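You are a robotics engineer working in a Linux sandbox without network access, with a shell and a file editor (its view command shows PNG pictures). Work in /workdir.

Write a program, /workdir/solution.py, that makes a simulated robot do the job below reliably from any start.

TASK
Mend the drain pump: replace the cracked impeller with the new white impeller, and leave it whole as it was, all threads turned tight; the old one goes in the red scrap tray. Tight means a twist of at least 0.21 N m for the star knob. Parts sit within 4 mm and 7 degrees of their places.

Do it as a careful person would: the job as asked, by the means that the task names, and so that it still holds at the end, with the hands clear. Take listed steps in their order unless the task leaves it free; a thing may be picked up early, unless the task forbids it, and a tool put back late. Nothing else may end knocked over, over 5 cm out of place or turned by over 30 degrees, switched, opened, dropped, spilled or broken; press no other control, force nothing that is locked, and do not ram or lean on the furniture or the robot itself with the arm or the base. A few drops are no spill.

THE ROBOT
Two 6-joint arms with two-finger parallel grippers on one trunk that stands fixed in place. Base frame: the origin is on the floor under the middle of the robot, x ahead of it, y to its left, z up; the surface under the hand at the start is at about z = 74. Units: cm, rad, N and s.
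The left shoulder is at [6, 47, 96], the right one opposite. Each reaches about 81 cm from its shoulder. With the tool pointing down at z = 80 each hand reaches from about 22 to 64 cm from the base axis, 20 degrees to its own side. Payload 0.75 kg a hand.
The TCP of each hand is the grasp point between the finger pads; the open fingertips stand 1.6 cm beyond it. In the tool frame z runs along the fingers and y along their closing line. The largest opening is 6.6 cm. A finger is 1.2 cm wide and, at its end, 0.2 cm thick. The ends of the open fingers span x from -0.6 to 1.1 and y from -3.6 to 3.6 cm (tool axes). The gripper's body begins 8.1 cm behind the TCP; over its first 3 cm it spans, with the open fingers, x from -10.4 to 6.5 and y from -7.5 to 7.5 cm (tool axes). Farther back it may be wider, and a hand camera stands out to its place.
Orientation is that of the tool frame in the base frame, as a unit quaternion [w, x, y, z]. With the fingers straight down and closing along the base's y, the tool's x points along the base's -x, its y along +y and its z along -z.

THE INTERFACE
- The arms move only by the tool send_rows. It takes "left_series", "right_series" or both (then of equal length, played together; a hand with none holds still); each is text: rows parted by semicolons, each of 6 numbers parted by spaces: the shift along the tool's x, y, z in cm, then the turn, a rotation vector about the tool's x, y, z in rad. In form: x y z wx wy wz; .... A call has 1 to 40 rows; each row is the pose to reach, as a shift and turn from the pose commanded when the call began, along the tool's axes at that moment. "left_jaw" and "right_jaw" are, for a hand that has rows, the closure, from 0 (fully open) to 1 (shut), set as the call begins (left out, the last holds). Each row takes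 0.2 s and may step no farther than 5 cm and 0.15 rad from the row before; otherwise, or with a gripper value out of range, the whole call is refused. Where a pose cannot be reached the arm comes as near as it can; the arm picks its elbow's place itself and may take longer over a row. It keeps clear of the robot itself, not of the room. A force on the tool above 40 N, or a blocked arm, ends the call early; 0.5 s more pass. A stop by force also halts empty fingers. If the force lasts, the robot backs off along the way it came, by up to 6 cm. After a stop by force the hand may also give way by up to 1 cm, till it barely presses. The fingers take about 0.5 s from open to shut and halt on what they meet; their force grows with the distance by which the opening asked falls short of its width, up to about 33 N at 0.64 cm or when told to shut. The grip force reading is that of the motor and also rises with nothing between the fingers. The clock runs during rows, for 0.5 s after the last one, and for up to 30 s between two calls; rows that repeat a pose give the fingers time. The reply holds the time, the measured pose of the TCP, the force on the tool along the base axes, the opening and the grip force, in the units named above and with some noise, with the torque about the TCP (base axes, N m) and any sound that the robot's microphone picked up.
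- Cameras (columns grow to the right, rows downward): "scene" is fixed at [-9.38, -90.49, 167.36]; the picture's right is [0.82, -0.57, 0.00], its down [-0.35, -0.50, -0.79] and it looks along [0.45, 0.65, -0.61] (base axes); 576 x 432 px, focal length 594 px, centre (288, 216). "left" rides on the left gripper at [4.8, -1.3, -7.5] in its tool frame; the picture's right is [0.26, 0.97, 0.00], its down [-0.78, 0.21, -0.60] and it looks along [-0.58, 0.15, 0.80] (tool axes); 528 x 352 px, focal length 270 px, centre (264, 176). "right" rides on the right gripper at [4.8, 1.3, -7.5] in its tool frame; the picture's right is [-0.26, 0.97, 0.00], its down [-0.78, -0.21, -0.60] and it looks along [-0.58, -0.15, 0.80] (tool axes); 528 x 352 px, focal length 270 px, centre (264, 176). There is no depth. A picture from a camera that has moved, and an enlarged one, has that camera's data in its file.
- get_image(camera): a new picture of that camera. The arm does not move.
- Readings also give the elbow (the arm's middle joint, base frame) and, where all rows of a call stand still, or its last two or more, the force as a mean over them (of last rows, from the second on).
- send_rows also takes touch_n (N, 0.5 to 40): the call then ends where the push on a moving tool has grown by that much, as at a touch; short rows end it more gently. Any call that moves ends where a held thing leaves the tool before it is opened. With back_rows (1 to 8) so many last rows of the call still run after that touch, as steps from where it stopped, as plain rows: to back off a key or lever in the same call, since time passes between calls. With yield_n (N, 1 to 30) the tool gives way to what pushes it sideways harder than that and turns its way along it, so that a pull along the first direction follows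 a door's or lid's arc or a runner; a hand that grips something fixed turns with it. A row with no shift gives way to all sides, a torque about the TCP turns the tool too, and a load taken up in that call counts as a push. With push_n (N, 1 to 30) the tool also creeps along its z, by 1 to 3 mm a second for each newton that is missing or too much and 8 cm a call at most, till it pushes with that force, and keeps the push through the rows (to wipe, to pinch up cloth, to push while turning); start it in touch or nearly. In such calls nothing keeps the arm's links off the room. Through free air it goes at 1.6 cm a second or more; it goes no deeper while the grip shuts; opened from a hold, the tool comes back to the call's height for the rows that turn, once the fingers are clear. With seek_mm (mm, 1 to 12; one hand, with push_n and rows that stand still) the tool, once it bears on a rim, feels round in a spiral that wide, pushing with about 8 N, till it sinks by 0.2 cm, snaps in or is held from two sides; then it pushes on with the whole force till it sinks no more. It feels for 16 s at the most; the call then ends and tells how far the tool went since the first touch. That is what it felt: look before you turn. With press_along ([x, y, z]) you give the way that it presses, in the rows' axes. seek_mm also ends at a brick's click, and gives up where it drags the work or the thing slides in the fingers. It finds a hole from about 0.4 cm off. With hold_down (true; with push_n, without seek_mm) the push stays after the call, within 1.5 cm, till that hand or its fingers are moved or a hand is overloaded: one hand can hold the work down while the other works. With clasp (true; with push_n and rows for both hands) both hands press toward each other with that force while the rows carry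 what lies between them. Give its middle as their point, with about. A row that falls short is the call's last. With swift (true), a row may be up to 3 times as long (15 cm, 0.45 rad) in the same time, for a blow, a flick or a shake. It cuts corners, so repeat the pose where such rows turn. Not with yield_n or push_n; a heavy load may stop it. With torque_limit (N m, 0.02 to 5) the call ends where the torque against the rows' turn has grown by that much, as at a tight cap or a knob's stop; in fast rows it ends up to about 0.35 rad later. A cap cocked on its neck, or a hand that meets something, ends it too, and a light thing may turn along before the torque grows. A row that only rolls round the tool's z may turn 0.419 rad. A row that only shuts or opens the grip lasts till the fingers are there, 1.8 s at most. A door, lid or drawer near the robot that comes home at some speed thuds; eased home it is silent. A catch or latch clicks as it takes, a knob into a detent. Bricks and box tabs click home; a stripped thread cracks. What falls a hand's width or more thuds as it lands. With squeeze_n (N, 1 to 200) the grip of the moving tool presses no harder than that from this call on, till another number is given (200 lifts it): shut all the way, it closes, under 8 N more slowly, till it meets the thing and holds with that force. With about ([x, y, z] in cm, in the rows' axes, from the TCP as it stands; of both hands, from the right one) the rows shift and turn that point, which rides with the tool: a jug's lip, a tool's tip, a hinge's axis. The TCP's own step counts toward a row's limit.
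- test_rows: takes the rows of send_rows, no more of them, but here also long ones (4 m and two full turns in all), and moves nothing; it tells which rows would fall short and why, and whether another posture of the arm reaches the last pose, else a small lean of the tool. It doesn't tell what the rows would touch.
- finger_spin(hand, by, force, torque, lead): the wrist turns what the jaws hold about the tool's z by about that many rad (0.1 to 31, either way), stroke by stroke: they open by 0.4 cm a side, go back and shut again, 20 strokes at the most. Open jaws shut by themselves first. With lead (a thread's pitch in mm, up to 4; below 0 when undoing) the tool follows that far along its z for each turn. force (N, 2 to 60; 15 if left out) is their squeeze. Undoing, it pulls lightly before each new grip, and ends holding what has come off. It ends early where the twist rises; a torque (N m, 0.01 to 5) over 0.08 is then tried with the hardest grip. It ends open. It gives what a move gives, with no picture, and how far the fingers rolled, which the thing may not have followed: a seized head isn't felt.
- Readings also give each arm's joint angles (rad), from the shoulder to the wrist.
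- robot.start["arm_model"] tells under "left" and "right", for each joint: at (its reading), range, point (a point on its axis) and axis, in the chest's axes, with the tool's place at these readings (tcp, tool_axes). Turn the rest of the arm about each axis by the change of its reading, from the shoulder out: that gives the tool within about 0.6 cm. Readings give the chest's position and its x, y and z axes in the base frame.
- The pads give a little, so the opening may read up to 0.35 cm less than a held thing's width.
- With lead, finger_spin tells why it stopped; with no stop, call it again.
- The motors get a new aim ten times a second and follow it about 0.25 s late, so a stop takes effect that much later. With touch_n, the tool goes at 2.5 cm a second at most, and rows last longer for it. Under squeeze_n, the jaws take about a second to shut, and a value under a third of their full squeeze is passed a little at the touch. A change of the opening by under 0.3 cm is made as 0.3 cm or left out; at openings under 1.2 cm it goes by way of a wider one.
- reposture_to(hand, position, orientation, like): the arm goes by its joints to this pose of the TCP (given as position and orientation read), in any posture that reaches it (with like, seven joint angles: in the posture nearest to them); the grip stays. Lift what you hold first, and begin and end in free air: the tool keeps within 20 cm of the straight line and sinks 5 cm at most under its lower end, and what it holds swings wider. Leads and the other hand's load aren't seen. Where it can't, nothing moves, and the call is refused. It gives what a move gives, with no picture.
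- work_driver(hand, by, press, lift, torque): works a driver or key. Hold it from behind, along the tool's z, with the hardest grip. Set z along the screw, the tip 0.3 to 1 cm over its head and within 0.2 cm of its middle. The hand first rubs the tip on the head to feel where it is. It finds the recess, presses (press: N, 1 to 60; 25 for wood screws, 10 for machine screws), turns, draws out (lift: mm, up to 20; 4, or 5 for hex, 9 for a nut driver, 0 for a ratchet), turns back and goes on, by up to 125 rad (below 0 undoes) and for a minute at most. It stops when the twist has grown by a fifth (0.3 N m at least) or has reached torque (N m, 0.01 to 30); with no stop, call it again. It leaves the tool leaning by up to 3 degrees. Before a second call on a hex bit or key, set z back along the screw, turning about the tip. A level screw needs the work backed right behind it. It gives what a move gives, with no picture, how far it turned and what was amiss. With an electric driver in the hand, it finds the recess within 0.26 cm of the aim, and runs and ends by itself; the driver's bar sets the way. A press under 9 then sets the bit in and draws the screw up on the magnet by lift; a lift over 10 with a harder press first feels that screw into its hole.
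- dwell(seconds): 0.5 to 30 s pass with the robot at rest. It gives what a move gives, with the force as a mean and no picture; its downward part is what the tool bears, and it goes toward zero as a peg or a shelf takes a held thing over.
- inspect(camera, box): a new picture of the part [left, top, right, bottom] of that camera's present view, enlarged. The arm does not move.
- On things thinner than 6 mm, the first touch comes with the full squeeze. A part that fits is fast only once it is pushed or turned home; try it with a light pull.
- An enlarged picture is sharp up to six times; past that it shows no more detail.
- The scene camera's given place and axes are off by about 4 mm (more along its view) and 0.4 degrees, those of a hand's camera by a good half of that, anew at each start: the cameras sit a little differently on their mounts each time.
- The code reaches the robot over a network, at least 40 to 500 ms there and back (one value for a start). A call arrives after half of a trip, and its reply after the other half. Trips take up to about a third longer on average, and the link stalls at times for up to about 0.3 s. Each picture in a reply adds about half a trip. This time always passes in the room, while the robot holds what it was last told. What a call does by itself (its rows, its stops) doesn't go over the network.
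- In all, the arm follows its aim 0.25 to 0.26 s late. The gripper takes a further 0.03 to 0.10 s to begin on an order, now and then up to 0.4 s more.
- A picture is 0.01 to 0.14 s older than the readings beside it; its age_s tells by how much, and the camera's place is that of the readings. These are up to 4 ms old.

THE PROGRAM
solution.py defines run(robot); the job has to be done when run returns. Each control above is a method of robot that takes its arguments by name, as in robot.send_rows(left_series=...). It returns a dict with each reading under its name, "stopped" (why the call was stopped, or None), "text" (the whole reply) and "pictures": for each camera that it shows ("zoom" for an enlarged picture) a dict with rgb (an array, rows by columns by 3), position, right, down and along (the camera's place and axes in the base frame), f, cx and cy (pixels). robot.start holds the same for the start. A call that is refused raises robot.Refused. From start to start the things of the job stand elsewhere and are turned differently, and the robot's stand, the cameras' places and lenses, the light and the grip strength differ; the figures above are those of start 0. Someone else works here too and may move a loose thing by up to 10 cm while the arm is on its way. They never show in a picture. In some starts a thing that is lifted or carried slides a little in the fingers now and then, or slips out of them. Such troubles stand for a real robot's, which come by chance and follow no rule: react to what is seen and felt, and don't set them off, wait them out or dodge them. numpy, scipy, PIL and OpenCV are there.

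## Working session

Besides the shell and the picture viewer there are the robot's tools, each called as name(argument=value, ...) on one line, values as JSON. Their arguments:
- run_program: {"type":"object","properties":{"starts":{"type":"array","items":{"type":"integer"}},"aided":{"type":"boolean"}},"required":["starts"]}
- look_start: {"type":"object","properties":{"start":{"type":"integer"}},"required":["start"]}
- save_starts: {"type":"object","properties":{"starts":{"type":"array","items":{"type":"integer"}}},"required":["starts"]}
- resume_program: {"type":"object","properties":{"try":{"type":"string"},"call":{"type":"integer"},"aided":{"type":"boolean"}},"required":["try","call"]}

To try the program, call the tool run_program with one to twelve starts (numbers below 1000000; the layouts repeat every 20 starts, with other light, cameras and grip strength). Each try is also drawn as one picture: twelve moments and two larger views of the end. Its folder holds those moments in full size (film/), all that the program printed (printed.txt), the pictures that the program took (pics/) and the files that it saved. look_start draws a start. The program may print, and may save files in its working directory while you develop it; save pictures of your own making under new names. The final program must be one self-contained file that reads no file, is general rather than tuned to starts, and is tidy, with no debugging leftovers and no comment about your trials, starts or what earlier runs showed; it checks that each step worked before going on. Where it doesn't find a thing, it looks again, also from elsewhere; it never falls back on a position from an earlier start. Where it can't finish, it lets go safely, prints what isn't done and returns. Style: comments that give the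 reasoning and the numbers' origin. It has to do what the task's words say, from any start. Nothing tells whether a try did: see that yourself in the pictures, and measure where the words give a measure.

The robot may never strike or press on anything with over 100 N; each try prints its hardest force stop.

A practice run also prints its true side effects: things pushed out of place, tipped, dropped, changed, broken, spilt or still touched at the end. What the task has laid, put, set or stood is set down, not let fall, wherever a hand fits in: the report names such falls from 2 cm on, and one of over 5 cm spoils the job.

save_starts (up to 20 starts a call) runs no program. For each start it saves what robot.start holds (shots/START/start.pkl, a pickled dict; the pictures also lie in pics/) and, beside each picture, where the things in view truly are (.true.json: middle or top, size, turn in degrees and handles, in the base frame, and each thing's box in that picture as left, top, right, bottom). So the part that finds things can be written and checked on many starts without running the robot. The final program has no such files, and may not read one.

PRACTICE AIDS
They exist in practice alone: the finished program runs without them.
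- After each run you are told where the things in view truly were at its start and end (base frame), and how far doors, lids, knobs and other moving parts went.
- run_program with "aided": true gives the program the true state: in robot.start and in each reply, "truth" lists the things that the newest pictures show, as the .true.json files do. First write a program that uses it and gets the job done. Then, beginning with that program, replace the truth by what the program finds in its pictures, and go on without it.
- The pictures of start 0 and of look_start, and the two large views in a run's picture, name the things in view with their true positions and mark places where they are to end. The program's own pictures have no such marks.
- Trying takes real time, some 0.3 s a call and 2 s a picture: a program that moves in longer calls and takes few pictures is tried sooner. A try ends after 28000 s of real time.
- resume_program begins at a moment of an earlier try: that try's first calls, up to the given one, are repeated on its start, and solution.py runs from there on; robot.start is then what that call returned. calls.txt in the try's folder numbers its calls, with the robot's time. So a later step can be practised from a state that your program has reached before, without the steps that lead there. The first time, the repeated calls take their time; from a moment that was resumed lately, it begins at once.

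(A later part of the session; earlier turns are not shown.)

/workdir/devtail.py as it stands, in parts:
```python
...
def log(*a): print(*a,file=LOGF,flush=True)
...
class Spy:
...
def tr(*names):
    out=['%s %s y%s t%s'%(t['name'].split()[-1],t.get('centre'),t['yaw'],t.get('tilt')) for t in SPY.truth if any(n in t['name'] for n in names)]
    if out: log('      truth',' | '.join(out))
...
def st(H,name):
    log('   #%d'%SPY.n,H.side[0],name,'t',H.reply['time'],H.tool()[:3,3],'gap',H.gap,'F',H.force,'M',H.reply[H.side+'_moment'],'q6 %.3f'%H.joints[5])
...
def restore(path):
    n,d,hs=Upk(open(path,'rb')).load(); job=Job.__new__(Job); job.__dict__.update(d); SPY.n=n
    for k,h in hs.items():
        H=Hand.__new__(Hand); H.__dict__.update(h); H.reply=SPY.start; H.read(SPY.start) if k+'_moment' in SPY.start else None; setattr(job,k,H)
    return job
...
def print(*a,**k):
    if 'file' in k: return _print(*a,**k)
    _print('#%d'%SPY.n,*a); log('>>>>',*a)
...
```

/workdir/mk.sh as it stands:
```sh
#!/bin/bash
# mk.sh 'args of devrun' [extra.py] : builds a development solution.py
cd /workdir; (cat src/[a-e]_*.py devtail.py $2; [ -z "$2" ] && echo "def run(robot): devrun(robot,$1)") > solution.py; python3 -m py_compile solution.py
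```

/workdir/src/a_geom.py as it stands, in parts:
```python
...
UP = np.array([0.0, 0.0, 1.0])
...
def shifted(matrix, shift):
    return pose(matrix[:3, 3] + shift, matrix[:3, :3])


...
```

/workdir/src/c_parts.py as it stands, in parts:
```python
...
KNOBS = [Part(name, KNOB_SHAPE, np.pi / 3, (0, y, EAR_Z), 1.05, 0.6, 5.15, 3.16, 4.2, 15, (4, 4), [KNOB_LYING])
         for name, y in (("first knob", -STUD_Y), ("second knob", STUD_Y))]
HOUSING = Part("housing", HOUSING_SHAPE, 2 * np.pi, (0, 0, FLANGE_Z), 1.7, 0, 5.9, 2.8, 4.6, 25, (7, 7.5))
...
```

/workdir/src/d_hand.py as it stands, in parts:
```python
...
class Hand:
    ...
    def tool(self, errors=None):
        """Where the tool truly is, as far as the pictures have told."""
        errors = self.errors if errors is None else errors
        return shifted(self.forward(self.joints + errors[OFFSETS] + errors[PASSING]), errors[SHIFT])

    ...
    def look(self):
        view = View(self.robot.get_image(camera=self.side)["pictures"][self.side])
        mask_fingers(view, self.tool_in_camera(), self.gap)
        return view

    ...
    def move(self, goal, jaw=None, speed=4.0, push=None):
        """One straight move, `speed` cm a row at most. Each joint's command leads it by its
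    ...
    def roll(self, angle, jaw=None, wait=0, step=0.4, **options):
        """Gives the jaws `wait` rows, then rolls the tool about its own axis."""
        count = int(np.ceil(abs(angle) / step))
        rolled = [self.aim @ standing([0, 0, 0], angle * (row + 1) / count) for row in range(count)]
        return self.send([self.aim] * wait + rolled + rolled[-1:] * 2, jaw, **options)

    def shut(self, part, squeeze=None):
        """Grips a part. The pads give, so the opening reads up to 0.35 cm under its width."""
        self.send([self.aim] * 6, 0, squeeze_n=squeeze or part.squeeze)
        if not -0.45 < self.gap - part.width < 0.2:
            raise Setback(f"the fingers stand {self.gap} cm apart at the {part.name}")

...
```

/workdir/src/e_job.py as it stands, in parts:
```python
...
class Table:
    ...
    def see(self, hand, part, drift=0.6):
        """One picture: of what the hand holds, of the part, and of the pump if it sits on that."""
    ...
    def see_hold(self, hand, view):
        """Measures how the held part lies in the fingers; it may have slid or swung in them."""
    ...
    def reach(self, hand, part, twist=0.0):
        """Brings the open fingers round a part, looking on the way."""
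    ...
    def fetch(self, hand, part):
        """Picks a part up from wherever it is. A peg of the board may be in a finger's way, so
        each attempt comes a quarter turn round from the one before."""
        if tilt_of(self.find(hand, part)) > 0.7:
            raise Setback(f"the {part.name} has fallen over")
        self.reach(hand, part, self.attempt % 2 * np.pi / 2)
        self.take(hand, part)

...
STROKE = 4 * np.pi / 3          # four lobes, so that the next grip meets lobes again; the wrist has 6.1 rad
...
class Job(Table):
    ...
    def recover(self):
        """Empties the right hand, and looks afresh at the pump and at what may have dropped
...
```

```bash
cd /workdir && awk '/STEP 3/{p=1} p' runs/030_start8/log.txt | cut -c1-260 | sed -n 1,110p
```

```text
=== STEP 3 taking off the second knob attempt 0 cpu 10
   #129 bare second knob [24.67 -2.13 74.  ]
   #131 r obs pump True 0.82/551 [ 34.67 -15.11  74.  ] y-1.2 t0.0
      mounted second knob True 0.84/107 [0.01 0.02 0.08] y37.4 t0.2
   #133 settled [-0.24 -0.77 -0.4 ] mm
   #134 r obs pump True 0.84/553 [ 34.67 -15.11  74.  ] y-1.2 t0.0
      mounted second knob True 0.86/140 [-0.03 -0.01  0.02] y37.6 t0.4
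   #135 settled [-0.56 -0.   -0.19] mm
   #136 r shut t 321.3 [34.73 -9.4  85.1 ] gap 3.06 F [-0.6 -0.4 -0.3] M [0.08, -0.21, -0.09] q6 1.813
   #137 r roll -4.19 False t 324.6 [34.77 -9.32 85.25] gap 3.06 F [-0.6 -0.4  0.4] M [0.01, -0.08, -0.07] q6 -2.368
   #140 r obs pump True 0.85/561 [ 34.67 -15.1   74.  ] y-1.2 t0.0
      mounted second knob True 0.88/174 [-0.02  0.03  0.13] y37.1 t0.2
   #143 settled [0.49 0.45 0.18] mm
   #144 r shut t 339.4 [34.73 -9.41 85.24] gap 3.12 F [0.  0.1 0.6] M [-0.16, 0.17, 0.0] q6 1.827
   #145 r roll -4.19 False t 342.6 [34.71 -9.41 85.29] gap 3.12 F [-0.9 -0.4  2.7] M [0.08, 0.02, -0.1] q6 -2.353
   #148 r obs pump True 0.86/558 [ 34.65 -15.12  74.  ] y-1.3 t0.0
      mounted second knob True 0.88/169 [-0.01  0.02  0.16] y36.6 t0.3
   #149 settled [-0.23  0.51  0.79] mm
   #150 r shut t 353.9 [34.73 -9.35 85.34] gap 3.12 F [-2.5 -2.   0.7] M [0.1, -0.18, -0.03] q6 1.836
   #151 r roll -4.19 False t 357.1 [34.8  -9.32 85.49] gap 3.12 F [-0.5 -0.6  2.2] M [-0.1, -0.05, -0.07] q6 -2.347
   #154 r obs pump True 0.84/544 [ 34.64 -15.09  74.  ] y-1.2 t0.0
      mounted second knob True 0.88/171 [-0.01  0.03  0.27] y36.4 t0.2
   #155 settled [0.34 0.56 0.64] mm
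   #156 r shut t 368.4 [34.71 -9.32 85.43] gap 3.12 F [-0.1  0.4 -0.4] M [0.0, 0.08, 0.0] q6 1.834
   #157 r roll -4.19 False t 371.6 [34.83 -9.34 85.52] gap 3.12 F [-1.8 -1.9  1.8] M [-0.07, -0.04, -0.08] q6 -2.346
   #160 r obs pump True 0.86/535 [ 34.64 -15.08  74.  ] y-1.3 t0.0
      mounted second knob True 0.89/171 [-0.01  0.03  0.31] y35.8 t0.3
   #161 settled [ 0.39 -0.7   0.71] mm
   #162 r shut t 383.0 [34.78 -9.39 85.54] gap 3.12 F [-2.1 -2.8 -0.9] M [0.1, -0.15, 0.0] q6 1.852
   #163 r roll -4.19 False t 386.3 [34.76 -9.35 85.63] gap 3.12 F [-2.  -1.3  2.4] M [0.1, -0.02, -0.1] q6 -2.332
   #166 r obs pump True 0.85/537 [ 34.65 -15.09  74.  ] y-1.5 t0.0
      mounted second knob True 0.87/170 [-0.01  0.03  0.4 ] y35.6 t0.2
   #167 settled [-0.75  0.34  0.13] mm
   #168 r shut t 397.1 [34.75 -9.38 85.51] gap 3.12 F [ 1.  -0.4  0.2] M [-0.04, 0.15, 0.0] q6 1.859
   #169 r roll -4.19 False t 400.3 [34.82 -9.36 85.61] gap 3.12 F [0.  0.7 1. ] M [-0.02, 0.02, -0.08] q6 -2.325
   #172 r obs pump True 0.86/542 [ 34.64 -15.07  74.  ] y-1.3 t0.0
      mounted second knob True 0.89/169 [-0.01  0.03  0.47] y35.2 t0.3
   #173 settled [-0.19 -0.48  1.03] mm
   #174 r shut t 411.4 [34.8  -9.34 85.71] gap 3.12 F [0.4 1.  4.6] M [-0.16, 0.15, 0.02] q6 1.861
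   #175 r roll -4.19 False t 414.6 [34.79 -9.35 85.71] gap 3.12 F [-1.5 -1.8  1.1] M [-0.04, -0.03, -0.09] q6 -2.316
   #178 r obs pump True 0.86/536 [ 34.63 -15.07  74.  ] y-1.5 t0.0
      mounted second knob True 0.90/168 [-0.01  0.03  0.5 ] y34.6 t0.3
   #180 settled [ 0.38  0.6  -0.85] mm
   #181 r shut t 427.5 [34.78 -9.31 85.46] gap 3.12 F [1.9 2.3 0.5] M [-0.15, 0.13, -0.03] q6 1.871
   #182 r roll -4.19 False t 430.7 [34.81 -9.33 85.51] gap 3.12 F [-0.9 -1.2  0. ] M [0.15, -0.07, -0.1] q6 -2.306
   #185 r obs pump True 0.85/533 [ 34.63 -15.06  74.  ] y-1.5 t0.0
      mounted second knob True 0.87/176 [-0.01  0.03  0.57] y34.1 t0.3
   #187 settled [-0.32  0.24  0.54] mm
   #188 r shut t 443.8 [34.78 -9.36 85.72] gap 3.12 F [-0.4 -0.7 -0.4] M [0.06, -0.11, 0.0] q6 1.885
   #189 r roll -4.19 False t 447.1 [34.78 -9.34 85.81] gap 3.12 F [-0.9 -1.1  1.6] M [-0.1, -0.06, -0.1] q6 -2.300
   #192 r obs pump True 0.86/540 [ 34.66 -15.07  74.  ] y-1.6 t0.0
      mounted second knob True 0.88/171 [-0.    0.03  0.66] y34.0 t0.2
   #194 settled [-0.14 -0.15  0.98] mm
   #195 r shut t 459.5 [34.83 -9.36 85.85] gap 3.12 F [-1.2 -1.6  0.2] M [0.06, -0.15, -0.01] q6 1.887
   #196 r roll -4.19 False t 462.8 [34.84 -9.32 85.85] gap 3.12 F [1.  0.9 2.2] M [-0.2, 0.03, -0.05] q6 -2.302
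   #199 r obs pump True 0.85/537 [ 34.62 -15.06  74.  ] y-1.6 t0.0
      mounted second knob True 0.91/170 [-0.    0.05  0.63] y33.9 t0.3
   #202 settled [0.53 0.6  0.23] mm
   #203 r shut t 477.0 [34.77 -9.26 85.7 ] gap 3.12 F [1.1 2.5 0.2] M [-0.01, 0.11, 0.05] q6 1.887
   #204 r roll -4.19 False t 480.2 [34.8  -9.33 85.7 ] gap 3.12 F [1.2 1.5 0. ] M [-0.04, 0.1, -0.04] q6 -2.292
   #205 r shut t 482.1 [34.77 -9.36 85.7 ] gap 3.1 F [-0.1 -0.2  0.3] M [0.04, -0.11, -0.06] q6 -2.299
   #206 hold second knob 0.89/143 [ 0.04  0.01 -5.14] y-150.2 t0.4
   #208 hold second knob 0.86/143 [ 0.04  0.01 -5.15] y-150.4 t0.5
   #208 r obs pump True 0.77/576 [ 34.63 -15.04  74.  ] y-1.6 t0.0
      over seat [-0.19 -0.2   1.5 ] y33.4 t0.2
   !!#209 send_rows {} stopped in row 9 (right hand): the held thing left the tool; the commanded pose is now the measured one
>>>> Setback in taking off the second knob : the second knob slipped out of the fingers
     at take_off:1236 > move:748 > send:710
CKPT 3_1 210
      truth motor [34.9, -15.1, 77.5] y-91.0 t0 | guard [34.9, -15.1, 80.7] y-91.0 t0 | housing [33.5, -15.1, 82.6] y-91.0 t0 | impeller [50.7, -48.3, 75.8] y-166.0 t0 | knob [35.1, -9.4, 83.1] y25.0 t0 | knob [24.8, -28.0, 76.5] y144.0 t0 | scrap None y-90.0 
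=== STEP 3 taking off the second knob attempt 1 cpu 13
   #217 r obs pump True 0.86/757 [ 34.62 -15.05  74.  ] y-1.6 t0.0
      mounted second knob True 0.93/99 [-0.01 -0.01  0.62] y33.9 t0.4
--- recovered ['cracked impeller', 'lint guard', 'housing', 'second knob']
   #219 r obs pump True 0.86/558 [ 34.62 -15.05  74.  ] y-1.6 t0.0
      mounted second knob True 0.90/106 [-0.01  0.01  0.68] y33.8 t0.4
   #221 settled [ 0.61  0.39 -0.14] mm
   #222 r obs pump True 0.84/529 [ 34.62 -15.04  74.  ] y-1.6 t0.0
      mounted second knob True 0.86/141 [-0.    0.01  0.61] y33.8 t0.2
   #225 settled [-0.13  0.6   0.97] mm
   #226 r shut t 521.9 [34.77 -9.34 85.75] gap 3.06 F [-1.7  1.   1.5] M [-0.09, -0.13, -0.03] q6 1.888
   #227 r roll -4.19 False t 525.1 [35.57 -9.67 85.89] gap 2.83 F [ 1.5 -0.6  0.6] M [0.11, -0.14, -0.07] q6 -2.290
   #230 r obs pump False 0.20/526 [ 34.62 -15.04  74.  ] y-1.6 t0.0
   FAIL see the pump isn't where it was share 0.20 526
>>>> Setback in taking off the second knob : the pump isn't where it was
     at take_off:1225 > unscrew:1209 > regrip:1197 > see:881
CKPT 3_2 230
      truth motor [35.8, -4.0, 77.5] y83.0 t0 | housing [37.2, -4.2, 82.6] y83.0 t0 | impeller [50.7, -48.3, 75.8] y-166.0 t0 | knob [35.2, -9.7, 83.1] y168.0 t0 | knob [24.8, -28.0, 76.5] y144.0 t0 | scrap None y-90.0 tNone | tray [53.0, 6.0, 75.2] y-90.0 t0 
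=== STEP 3 taking off the second knob attempt 2 cpu 13
   #238 r obs pump False 0.13/763 [ 34.62 -15.04  74.  ] y-1.6 t0.0
   FAIL see the pump isn't where it was share 0.13 763
   #240 spot pump [ 34.62 -15.05  74.  ] [(0.86, 350), (0.86, 349), (0.8, 350), (0.69, 381), (0.67, 382), (0.34, 424)] [35.52 -3.98 74.  ] y173.5 t0.1
   #242 spot pump [35.51 -3.99 74.  ] [(0.68, 785), (0.61, 785), (0.56, 768), (0.51, 809), (0.54, 647), (0.42, 809)] [35.51 -3.99 73.94] y176.0 t0.2
   #242 r obs pump True 0.86/787 [35.5 -3.9 74. ] y173.3 t0.0
   #243 r obs pump True 0.85/785 [35.51 -3.9  74.  ] y173.3 t0.0
--- recovered ['cracked impeller', 'lint guard', 'housing', 'second knob']
   #245 r obs pump True 0.92/302 [35.49 -3.89 74.  ] y173.4 t0.0
      mounted second knob True 0.91/105 [-0.01  0.    0.68] y61.8 t0.1
   #248 settled [0.87 0.45 0.54] mm
   #249 r obs pump True 0.91/356 [35.5 -3.9 74. ] y173.5 t0.0
      mounted second knob True 0.89/141 [-0.   -0.    0.66] y61.5 t0.3
   #250 settled [-0.53  0.17 -0.36] mm
   #251 r shut t 575.0 [34.85 -9.52 85.72] gap 3.06 F [2.3 1.6 0.3] M [-0.05, 0.36, 0.06] q6 2.541
   #252 r roll -4.19 False t 578.2 [ 35.44 -10.11  85.67] gap 3.06 F [2.5 1.4 2.1] M [-0.44, 0.29, -0.5] q6 -1.628
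   #255 r obs pump False 0.32/534 [35.5 -3.9 74. ] y173.5 t0.0
   FAIL see the pump isn't where it was share 0.18 407
>>>> Setback in taking off the second knob : the pump isn't where it was
     at take_off:1225 > unscrew:1209 > regrip:1197 > see:881
CKPT 3_3 255
      truth motor [39.7, -14.3, 77.5] y-46.0 t0 | housing [38.7, -15.3, 82.6] y-46.0 t0 | impeller [50.7, -48.3, 75.8] y-166.0 t0 | knob [35.8, -10.2, 83.1] y42.0 t0 | knob [24.8, -28.0, 76.5] y144.0 t0 | scrap None y-90.0 tNone | tray [53.0, 6.0, 75.2] y-90.0
```

```bash
cd /workdir && cat > exp13.py <<'EOF'

def run(robot):
    robot=Spy(robot); job=restore('/workdir/runs/030_start8/ck_3_1.pkl'); H=job.right; knob=KNOBS[1]
    job.recover()
    job.reach(H,knob,-STROKE/4)
    H.shut(knob,15); st(H,'shut')
    t=H.tool()
    H.move(shifted(t,1.0*UP),speed=0.4); st(H,'lift'); job.see(H,knob); tr('motor','knob')
    H.move(t,speed=0.4)
    for a in (-0.2,-0.2,-0.2):
        H.roll(a,step=0.2); job.see(H,knob); tr('motor','knob')
    H.move(shifted(H.tool(),1.0*UP),speed=0.4); st(H,'lift'); job.see(H,knob); tr('motor','knob')
EOF
./mk.sh x exp13.py
```

```text
(no output)
```

resume_program(try="030_start8", call=210, aided=true)

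```text
start 8: the program crashed; ended at 528 s after 22 calls; force stops 0; side effects: dp knob0 is still touched; picture: runs/033_start8/film.png
truly, at the start (base frame, cm): pump motor middle [49.0, -19.0, 77.5], turned -90.0 degrees; pump housing middle [47.6, -19.0, 82.6], turned -90.0 degrees; white impeller middle [50.7, -48.3, 75.8], turned -166.0 degrees; star knob middle [49.0, -13.3, 82.5], turned -90.0 degrees; star knob middle [49.0, -24.7, 82.5], turned -90.0 degrees; scrap top [53.0, 6.0, 74.4], turned -90.0 degrees; red scrap tray middle [53.0, 6.0, 75.2], turned -90.0 degrees; spares board middle [52.1, -46.7, 75.1], turned -95.0 degrees
truly, at the end (base frame, cm): pump motor middle [34.9, -15.1, 77.5], turned -91.0 degrees; pump housing middle [33.5, -15.1, 82.6], turned -91.0 degrees; white impeller middle [50.7, -48.3, 75.8], turned -166.0 degrees; star knob middle [35.1, -9.4, 83.1], turned 27.0 degrees; star knob middle [24.8, -28.0, 76.5], turned 144.0 degrees; scrap top [53.0, 6.0, 74.4], turned -90.0 degrees; red scrap tray middle [53.0, 6.0, 75.2], turned -90.0 degrees; spares board middle [52.1, -46.7, 75.1], turned -95.0 degrees; drain pump leaflet middle [79.7, -16.9, 87.3], turned -86.0 degrees
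Traceback (most recent call last):
  File "solution.py", line 1643, in run
    H.roll(a,step=0.2); job.see(H,knob); tr('motor','knob')
                        ~~~~~~~^^^^^^^^
  File "solution.py", line 1560, in g
    try: r=f(s,*a,**k)
           ~^^^^^^^^^^
  File "solution.py", line 884, in see
    raise Setback(f"the {part.name} doesn't show on the pump")
<run_path>.Setback: the second knob doesn't show on the pump
```

```bash
cd /workdir && cat runs/033_start8/log.txt | cut -c1-240
```

```text
   #217 r obs pump True 0.85/756 [ 34.63 -15.04  74.  ] y-1.6 t0.0
      mounted second knob True 0.95/99 [-0.01 -0.    0.61] y33.9 t0.4
   #219 r obs pump True 0.83/682 [ 34.63 -15.04  74.  ] y-1.6 t0.0
      mounted second knob True 0.90/107 [-0.01  0.01  0.66] y33.9 t0.2
   #222 settled [-0.55 -0.57  1.6 ] mm
   #223 r obs pump True 0.82/719 [ 34.63 -15.03  74.  ] y-1.6 t0.0
      mounted second knob True 0.84/141 [-0.    0.    0.63] y33.9 t0.2
   #226 settled [-0.53 -0.29  0.53] mm
   #227 r shut t 521.8 [34.77 -9.36 85.79] gap 3.1 F [ 0.  -0.1  0.2] M [0.1, 0.1, -0.01] q6 0.840
   #227 r shut t 521.8 [34.77 -9.36 85.79] gap 3.1 F [ 0.  -0.1  0.2] M [0.1, 0.1, -0.01] q6 0.840
   #228 r lift t 524.2 [34.78 -9.38 86.63] gap 3.1 F [ 0.2 -0.2 -1. ] M [0.04, 0.01, 0.01] q6 0.840
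   #229 r obs pump True 0.82/735 [ 34.63 -15.03  74.  ] y-1.6 t0.0
      mounted second knob True 0.84/146 [ 0.06 -0.01  1.55] y33.5 t0.2
      truth motor [34.9, -15.1, 77.5] y-91.0 t0 | knob [35.1, -9.5, 84.1] y25.0 t0 | knob [24.8, -28.0, 76.5] y144.0 t0
   #231 r roll -0.20 False t 528.2 [34.81 -9.35 85.79] gap 3.1 F [ 1.   0.6 -0.6] M [-0.03, 0.01, -0.29] q6 0.661
   #232 r obs pump True 0.80/809 [ 34.63 -15.03  74.  ] y-1.6 t0.0
      mounted second knob False 0.25/176 [ 0.06 -0.01  1.55] y33.5 t0.2
   FAIL see the second knob doesn't show on the pump share 0.25 176
```

```bash
cd /workdir && awk '/STEP 9/{p=1} p' runs/030_start10/log.txt | grep -v settled | cut -c1-220 | sed -n 1,130p
```

```text
=== STEP 9 fitting the housing attempt 0 cpu 42
   #456 spot housing [ 28.51 -43.16  74.  ] [(0.81, 342), (0.81, 342), (0.81, 342), (0.75, 328), (0.63, 329), (0.62, 328)] [ 28.34 -43.15  74.2 ] y0.1 t0.0
   #458 spot housing [ 28.34 -43.15  74.  ] [(0.8, 467), (0.75, 446), (0.65, 432), (0.64, 432), (0.59, 435), (0.56, 442)] [ 28.4  -43.12  74.14] y0.2 t0.4
   #458 r obs housing True 0.80/467 [ 28.4  -43.12  74.14] y0.2 t0.4
   #461 r obs housing True 0.78/519 [ 28.37 -43.15  74.08] y0.2 t0.3
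   #465 r obs housing True 0.81/610 [ 28.33 -43.12  74.03] y0.3 t0.3
   #467 r shut t 1064.3 [ 28.18 -43.15  79.95] gap 2.72 F [-1.7  1.2  0.2] M [0.11, 0.05, 0.07] q6 0.264
   #468 hold housing 0.86/555 [ 0.12  0.03 -5.96] y0.1 t0.5
   #471 hold housing 0.60/548 [ 0.22  0.01 -6.22] y0.2 t1.1
   #471 r obs pump True 0.78/183 [ 34.52 -15.12  74.  ] y-2.9 t0.0
      over seat [-0.2  -0.01  3.99] y0.2 t1.3
   #473 hold housing 0.58/547 [ 0.23  0.01 -6.22] y0.5 t1.2
   #473 r obs pump True 0.81/196 [ 34.52 -15.12  74.  ] y-2.9 t0.0
      over seat [ 0.08 -0.07  3.77] y0.4 t0.3
   #478 hold housing 0.58/548 [ 0.22  0.01 -6.22] y0.4 t1.1
   #478 r obs pump True 0.83/184 [ 34.52 -15.12  74.  ] y-2.9 t0.0
      over seat [-0.07 -0.16  2.16] y0.0 t0.5
   #480 hold housing 0.58/548 [ 0.22  0.   -6.22] y0.6 t1.1
   #480 r obs pump True 0.78/205 [ 34.52 -15.12  74.  ] y-2.9 t0.0
      over seat [0.   0.02 2.16] y0.1 t0.1
   #481 r push [-0. -0. -3.] goal [ 34.42 -15.12  85.52] t 1092.1 [ 35.5  -15.14  86.66] gap 2.66 F [ 2.4 -0.4 10.3] M [-0.08, -0.13, 0.06] q6 0.974
   #482 hold housing 0.56/590 [-0.96 -0.13 -5.65] y1.3 t15.0
   #482 r obs pump True 0.78/158 [ 34.52 -15.12  74.  ] y-2.9 t0.0
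      over seat [0.09 0.05 1.72] y0.2 t14.4
   #487 hold housing 0.58/587 [-1.02 -0.06 -5.61] y2.0 t15.6
   #487 r obs pump True 0.78/159 [ 34.52 -15.12  74.  ] y-2.9 t0.0
      over seat [0.03 0.05 2.13] y0.9 t1.1
   #488 r push [-0. -0. -3.] goal [ 34.   -15.08  84.98] t 1106.5 [ 34.13 -14.87  86.71] gap 2.66 F [-8.  -7.3 24. ] M [-0.59, 0.19, -0.01] q6 1.339
   #489 hold housing 0.60/586 [-1.1  -0.13 -5.6 ] y2.7 t16.6
   #489 r obs pump True 0.79/159 [ 34.52 -15.13  74.  ] y-2.9 t0.0
      over seat [0.16 0.25 1.75] y1.0 t0.2
   #494 hold housing 0.58/588 [-1.07 -0.1  -5.61] y2.8 t16.1
   #494 r obs pump True 0.75/139 [ 34.52 -15.13  74.  ] y-3.0 t0.0
      over seat [0.08 0.   2.13] y0.0 t0.6
   #495 r push [-0. -0. -3.] goal [ 33.99 -15.09  84.98] t 1121.2 [ 34.33 -14.83  86.74] gap 2.68 F [-7.2 -8.  23. ] M [-0.36, 0.21, 0.02] q6 1.370
   #496 hold housing 0.60/585 [-1.16 -0.18 -5.6 ] y3.0 t17.4
   #496 r obs pump True 0.74/149 [ 34.52 -15.13  74.  ] y-3.0 t0.0
      over seat [0.36 0.28 1.72] y0.5 t0.3
   #500 hold housing 0.60/581 [-1.12 -0.15 -5.62] y4.5 t16.9
   #500 r obs pump True 0.83/134 [ 34.52 -15.13  74.  ] y-3.0 t0.0
      over seat [0.03 0.08 2.12] y1.9 t0.6
   #501 r push [-0. -0. -3.] goal [ 33.97 -15.08  85.01] t 1134.1 [ 34.15 -14.9   86.74] gap 2.68 F [-6.9 -6.8 23.4] M [-0.8, 0.29, 0.02] q6 1.410
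   #502 hold housing 0.59/583 [-1.2  -0.22 -5.61] y4.1 t18.0
   #502 r obs pump True 0.77/137 [ 34.51 -15.13  74.  ] y-3.0 t0.0
      over seat [0.23 0.21 1.73] y0.2 t0.3
   #507 hold housing 0.59/579 [-1.16 -0.18 -5.63] y5.5 t17.3
   #507 r obs pump True 0.81/122 [ 34.51 -15.13  74.  ] y-3.1 t0.0
      over seat [ 0.02 -0.06  2.15] y1.5 t0.6
   #508 r push [-0. -0. -3.] goal [ 33.96 -15.07  85.02] t 1148.8 [ 34.21 -14.83  86.72] gap 2.68 F [-6.  -6.7 24.1] M [-0.83, 0.23, -0.09] q6 1.445
   #509 hold housing 0.59/574 [-1.25 -0.25 -5.6 ] y6.2 t18.5
   #509 r obs pump True 0.78/132 [ 34.51 -15.13  74.  ] y-3.1 t0.0
      over seat [0.3  0.27 1.73] y1.1 t0.3
   #514 hold housing 0.71/554 [-1.17 -0.2  -5.62] y10.5 t17.5
   #514 r obs pump True 0.91/107 [ 34.51 -15.13  74.  ] y-3.1 t0.0
      over seat [0.13 0.05 2.18] y4.5 t1.4
   #515 r push [-0. -0. -3.] goal [ 33.97 -15.03  85.02] t 1163.4 [ 34.06 -14.39  86.13] gap 2.83 F [-2.1  1.2 15.1] M [-0.59, 0.08, 0.14] q6 1.538
   FAIL see_hold the housing doesn't show in the fingers share 0.27 581
>>>> Setback in fitting the housing : the housing doesn't show in the fingers
     at put_on:1389 > lower_onto_pump:1352 > see:878 > see_hold:914
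CKPT 9_1 516
      truth motor [34.3, -14.6, 77.5] y-92.0 t0 | housing [33.1, -14.1, 83.4] y-90.0 t9 | impeller [34.3, -14.6, 80.6] y-2.0 t0 | knob [24.2, -1.7, 76.5] y22.0 t0 | knob [24.7, -27.9, 76.5] y22.0 t0 | impeller [50.1, 20.
=== STEP 9 fitting the housing attempt 1 cpu 53
   #524 hold housing 0.78/536 [-1.01 -0.12 -5.8 ] y16.5 t13.9
   #525 r push [-0. -0. -2.] goal [ 28.2  -42.99  79.77] t 1181.8 [ 28.26 -43.03  79.87] gap 2.61 F [-1.8  1.2  6.4] M [-0.26, 0.15, -0.1] q6 1.105
   #529 r obs housing True 0.81/458 [ 28.65 -43.17  74.  ] y-1.5 t0.1
   #532 r obs pump True 0.77/795 [ 34.52 -15.11  74.  ] y-3.2 t0.0
--- recovered ['white impeller', 'lint guard']
   #534 spot housing [ 28.65 -43.17  74.  ] [(0.83, 338), (0.83, 338), (0.83, 337), (0.76, 330), (0.63, 327), (0.6, 326)] [ 28.51 -43.1   74.18] y-1.4 t0.5
   #536 spot housing [ 28.52 -43.13  74.  ] [(0.8, 465), (0.74, 448), (0.63, 442), (0.61, 445), (0.61, 444), (0.61, 438)] [ 28.53 -43.17  74.09] y-1.6 t0.8
   #536 r obs housing True 0.80/466 [ 28.53 -43.17  74.09] y-1.6 t0.8
   #539 r obs housing True 0.69/547 [ 28.51 -43.19  74.04] y-1.5 t0.7
   #542 r obs housing True 0.70/639 [ 28.52 -43.23  74.04] y-1.5 t0.6
   #546 r shut t 1232.2 [ 28.45 -43.28  79.98] gap 2.72 F [-0.1  0.6 -0.5] M [0.02, -0.07, -0.03] q6 -2.868
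   #547 hold housing 0.75/573 [ 0.01 -0.02 -5.94] y179.9 t0.5
   !!#548 send_rows {} stopped in row 11 (right hand): the held thing left the tool; the commanded pose is now the measured one
>>>> Setback in fitting the housing : the housing slipped out of the fingers
     at put_on:1389 > lower_onto_pump:1343 > travel:1021 > move:748 > send:710
CKPT 9_2 549
      truth motor [34.3, -14.6, 77.5] y-92.0 t0 | housing [28.6, -44.2, 77.3] y-75.0 t0 | impeller [34.3, -14.6, 80.6] y-2.0 t0 | knob [24.2, -1.7, 76.5] y22.0 t0 | knob [24.7, -27.9, 76.5] y22.0 t0 | impeller [50.1, 20.
=== STEP 9 fitting the housing attempt 2 cpu 57
   #556 r obs pump True 0.76/801 [ 34.51 -15.13  74.  ] y-3.2 t0.0
--- recovered ['white impeller', 'lint guard']
   #558 spot housing [ 28.34 -43.33  74.  ] [(0.81, 327), (0.76, 317), (0.66, 317), (0.64, 316), (0.62, 318), (0.59, 316)] [ 29.57 -44.11  74.22] y13.5 t0.6
   #560 spot housing [ 29.58 -44.14  74.  ] [(0.8, 456), (0.74, 437), (0.62, 441), (0.62, 439), (0.59, 461), (0.58, 448)] [ 29.66 -44.22  74.09] y13.4 t0.6
   #560 r obs housing True 0.79/455 [ 29.66 -44.22  74.09] y13.4 t0.6
   #563 r obs housing True 0.79/520 [ 29.66 -44.24  74.08] y13.4 t0.6
   #565 r obs housing True 0.80/598 [ 29.65 -44.3   74.05] y13.5 t0.5
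   #567 r shut t 1274.6 [ 29.65 -44.35  79.98] gap 2.72 F [-0.6  0.3  0.3] M [-0.01, -0.05, -0.01] q6 -0.037
   #568 hold housing 0.82/555 [-0.06  0.05 -5.97] y-0.4 t0.7
   !!#569 send_rows {} stopped in row 11 (right hand): the held thing left the tool; the commanded pose is now the measured one
>>>> Setback in fitting the housing : the housing slipped out of the fingers
     at put_on:1389 > lower_onto_pump:1343 > travel:1021 > move:748 > send:710
CKPT 9_3 570
      truth motor [34.3, -14.6, 77.5] y-92.0 t0 | housing [33.9, -42.7, 77.3] y-76.0 t0 | impeller [34.3, -14.6, 80.6] y-2.0 t0 | knob [24.2, -1.7, 76.5] y22.0 t0 | knob [24.7, -27.9, 76.5] y22.0 t0 | impeller [50.1, 20.
>>>> GIVING UP
```

```bash
cd /workdir && cat > exp14.py <<'EOF'

def run(robot):
    robot=Spy(robot); job=restore('/workdir/runs/030_start10/ck_9_2.pkl'); H=job.right
    job.recover()
    HOUSING.squeeze=200
    job.fetch(H,HOUSING); log('grip force',H.reply['right_gripper_force'])
    t=H.tool()
    try:
        for k in range(3):
            H.move(shifted(t,13*UP),speed=1.5); st(H,'lift'); job.see_hold(H,H.look()); tr('housing')
            H.move(shifted(t,0.3*UP),speed=1.5); st(H,'down')
    except Setback as e: log(e)
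EOF
./mk.sh x exp14.py
```

```text
(no output)
```

resume_program(try="030_start10", call=549, aided=true)

```text
start 10: the program ran to its end; ended at 1285 s after 25 calls; force stops 0; side effects: none; picture: runs/034_start10/film.png
truly, at the start (base frame, cm): pump motor middle [49.0, -9.0, 77.5], turned -90.0 degrees; pump housing middle [47.6, -9.0, 82.6], turned -90.0 degrees; white impeller middle [53.0, -30.5, 75.8], turned -90.0 degrees; star knob middle [49.0, -3.3, 82.5], turned -90.0 degrees; star knob middle [49.0, -14.7, 82.5], turned -90.0 degrees; scrap top [50.4, 20.2, 74.4], turned -92.0 degrees; red scrap tray middle [50.4, 20.2, 75.2], turned -92.0 degrees; spares board middle [53.0, -34.0, 75.1], turned -90.0 degrees
truly, at the end (base frame, cm): pump motor middle [34.3, -14.6, 77.5], turned -92.0 degrees; lint guard middle [34.5, -14.5, 80.7], turned -92.0 degrees; pump housing middle [35.4, -42.4, 77.3], turned -114.0 degrees; star knob middle [24.2, -1.7, 76.5], turned 22.0 degrees; star knob middle [24.7, -27.9, 76.5], turned 22.0 degrees; cracked impeller middle [50.1, 20.2, 75.4], turned -30.0 degrees; scrap top [50.6, 20.1, 74.4], turned -92.0 degrees; spares board middle [53.0, -34.0, 75.1], turned -90.0 degrees; red scrap tray middle [50.6, 20.1, 75.2], turned -92.0 degrees
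```

```bash
cd /workdir && cat runs/034_start10/log.txt | cut -c1-240; cat runs/034_start10/calls.txt | tail -12; grep -n "left the tool" runs/0[23]*/log.txt | cut -c1-200
```

```text
   #556 r obs pump True 0.76/792 [ 34.51 -15.12  74.  ] y-3.2 t0.0
   #558 spot housing [ 28.34 -43.33  74.  ] [(0.83, 328), (0.79, 320), (0.66, 316), (0.64, 321), (0.61, 316), (0.59, 316)] [ 29.33 -44.12  74.12] y13.5 t0.7
   #560 spot housing [ 29.35 -44.15  74.  ] [(0.78, 453), (0.73, 438), (0.62, 435), (0.61, 436), (0.59, 439), (0.56, 438)] [ 29.44 -44.19  74.07] y13.4 t0.8
   #560 r obs housing True 0.79/453 [ 29.45 -44.19  74.07] y13.4 t0.8
   #563 r obs housing True 0.78/519 [ 29.43 -44.21  74.04] y13.4 t0.8
   #566 settled [0.44 0.05 0.34] mm
   #567 r obs housing True 0.80/599 [ 29.46 -44.28  74.03] y13.5 t0.7
   #570 settled [1.05 0.04 0.44] mm
   #571 r shut t 1281.0 [ 29.6  -44.34  79.95] gap 2.68 F [-1.6 -1.5 -0.3] M [0.02, -0.04, 0.03] q6 -0.033
   #572 hold housing 0.81/561 [-0.16  0.05 -5.97] y-0.2 t0.9
grip force 33.3
   !!#573 send_rows {} stopped in row 11 (right hand): the held thing left the tool; the commanded pose is now the measured one
the housing slipped out of the fingers
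563 1265.3 s get_image
564 1268.6 s send_rows
565 1270.4 s send_rows
566 1272.3 s send_rows
567 1272.4 s get_image
568 1275.3 s send_rows
569 1277.1 s send_rows
570 1279.0 s send_rows
571 1281.0 s send_rows
572 1281.2 s get_image
573 1284.1 s send_rows
574 1285.0 s reposture_to
runs/030_start10/log.txt:433:   !!#548 send_rows {} stopped in row 11 (right hand): the held thing left the tool; the commanded pose is now the measured one
runs/030_start10/log.txt:450:   !!#569 send_rows {} stopped in row 11 (right hand): the held thing left the tool; the commanded pose is now the measured one
runs/030_start3/log.txt:230:   !!#307 send_rows {} heard: thud|stopped in row 23 (left hand): the held thing left the tool; the commanded pose is now the measured one
runs/030_start8/log.txt:158:   !!#209 send_rows {} stopped in row 9 (right hand): the held thing left the tool; the commanded pose is now the measured one
runs/034_start10/log.txt:12:   !!#573 send_rows {} stopped in row 11 (right hand): the held thing left the tool; the commanded pose is now the measured one
```

```bash
cd /workdir && grep -h " hold " runs/030_start*/log.txt | awk '{k=$3; s=$4; if(s !~ /^0/){s=$5}; split(s,a,"/"); print k, a[1]}' | python3 -c "
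import sys,collections,numpy as np
d=collections.defaultdict(list)
for l in sys.stdin:
    k,s=l.split(); d[k].append(float(s))
for k,v in d.items(): print(k,len(v),np.percentile(v,[0,5,25,50,95]))
"; for s in 3 4 7 9 11; do echo start $s; grep -A3 "push \[-0. -0. -3.\]" runs/030_start$s/log.txt | grep "over seat" ; done; awk '/STEP 12/{p=1} p' runs/030_start4/log.txt | cut -c1-200; grep -h "truth motor" runs/030_start{3,4,7,9,11}/log.txt | cut -c1-50 | awk 'NR%13==1 || NR%13==0' 
```

```text
first 54 [0.73   0.7665 0.7925 0.83   0.87  ]
second 50 [0.74 0.75 0.77 0.8  0.86]
housing 64 [0.56   0.58   0.75   0.81   0.8785]
lint 55 [0.88 0.89 0.92 0.93 0.96]
cracked 19 [0.73  0.73  0.76  0.78  0.842]
white 41 [0.66 0.68 0.73 0.8  0.84]
start 3
      over seat [-0.01 -0.03  0.24] y89.8 t0.3
      over seat [-0.02 -0.06  0.01] y-0.0 t0.1
      over seat [ 0.01 -0.04  0.03] y-0.2 t0.3
      over seat [-0.01 -0.02  0.58] y59.4 t0.3
      over seat [-0.11  0.01  0.48] y0.9 t1.3
start 4
      over seat [-0.   -0.04  0.3 ] y89.8 t0.3
      over seat [-0.07 -0.08  0.07] y-0.2 t0.6
      over seat [ 0.01  0.01 -0.04] y-0.1 t0.0
      over seat [-0.03  0.03  0.49] y59.9 t0.4
      over seat [-0.16 -0.03  0.76] y-0.3 t0.3
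start 7
      over seat [-0.07 -0.02  0.26] y90.3 t0.3
      over seat [-0.12 -0.11  0.02] y0.0 t0.1
      over seat [-0.01 -0.06  0.05] y-0.1 t0.3
      over seat [-0.04 -0.02  0.56] y60.1 t0.4
      over seat [-0.06  0.02  0.53] y0.5 t1.6
start 9
      over seat [-0.02 -0.03  0.17] y0.3 t0.2
      over seat [-0.12 -0.13 -0.  ] y-0.1 t0.1
      over seat [-0.06 -0.09  0.01] y-0.1 t0.2
      over seat [-0.02 -0.02  0.6 ] y60.7 t0.2
      over seat [ 0.05 -0.04  0.58] y-0.8 t0.7
start 11
      over seat [-0.06 -0.01  0.25] y90.0 t0.4
      over seat [-0.05 -0.1   0.05] y0.0 t0.1
      over seat [-0.05 -0.1   0.08] y-0.1 t0.3
      over seat [-0.   -0.02  0.62] y59.9 t0.5
      over seat [-0.09  0.04  0.69] y0.8 t1.4
=== STEP 12 putting the pump back attempt 0 cpu 51
   #677 r obs pump True 0.72/684 [ 33.09 -15.55  74.  ] y3.3 t0.0
   #678 settled [-0.24  0.28  0.54] mm
   #679 r obs pump True 0.77/745 [ 33.08 -15.56  74.  ] y3.3 t0.0
   #682 settled [1.74 2.52 2.12] mm
   #683 r shut t 1573.7 [ 33.02 -15.33  85.36] gap 2.58 F [-1.8  0.9 -0.3] M [-0.04, -0.35, -0.05] q6 -0.813
   #684 r push [0. 0. 6.] goal [ 33.02 -15.33  85.36] t 1575.7 [ 33.02 -15.33  85.36] gap 2.58 F [ 0.5  0.8 -5.4] M [-0.11, 0.18, -0.03] q6 -0.815
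   #685 r push [0. 0. 6.] goal [48.43 -8.26 85.36] t 1583.8 [48.14 -8.06 85.45] gap 2.58 F [ -2.1  -2.  -12.2] M [0.03, 0.03, 0.05] q6 -0.888
   #686 r push [0. 0. 6.] goal [48.75 -8.47 85.36] t 1585.9 [48.31 -8.14 85.34] gap 2.58 F [-5.2 -2.9 -8.3] M [-0.1, -0.12, 0.03] q6 -0.894
   #690 r obs pump True 0.72/678 [48.34 -8.38 74.  ] y1.0 t0.0
      truth motor [48.7, -8.9, 77.5] y-90.0 t0 | guard [48.9, -9.0, 80.7] y-90.0 t0 | housing [47.3, -8.9, 82.6] y-90.0 t0 | impeller [48.7, -8.9, 80.6] y91.0 t0 | knob [48.7, -3.2, 82.5] y-157.0 t0 |
CKPT 13 691
>>>> done up to 13 cpu 52
      truth motor [49.0, -9.0, 77.5] y-90.0 t0 | g
      truth motor [34.7, -15.6, 77.5] y-93.0 t0 | 
      truth motor [34.4, -15.6, 77.5] y-91.0 t0 | 
      truth motor [33.6, -16.0, 77.5] y-89.0 t0 | 
      truth motor [33.4, -16.0, 77.5] y-87.0 t0 | 
      truth motor [34.5, -15.3, 77.5] y-92.0 t0 | 
      truth motor [34.5, -15.3, 77.5] y-92.0 t0 | 
      truth motor [35.0, -15.7, 77.5] y-93.0 t0 | 
      truth motor [34.9, -15.6, 77.5] y-94.0 t0 | 
      truth motor [36.5, -15.0, 77.5] y-91.0 t0 | 
      truth motor [36.4, -15.1, 77.5] y-92.0 t0 | 
```

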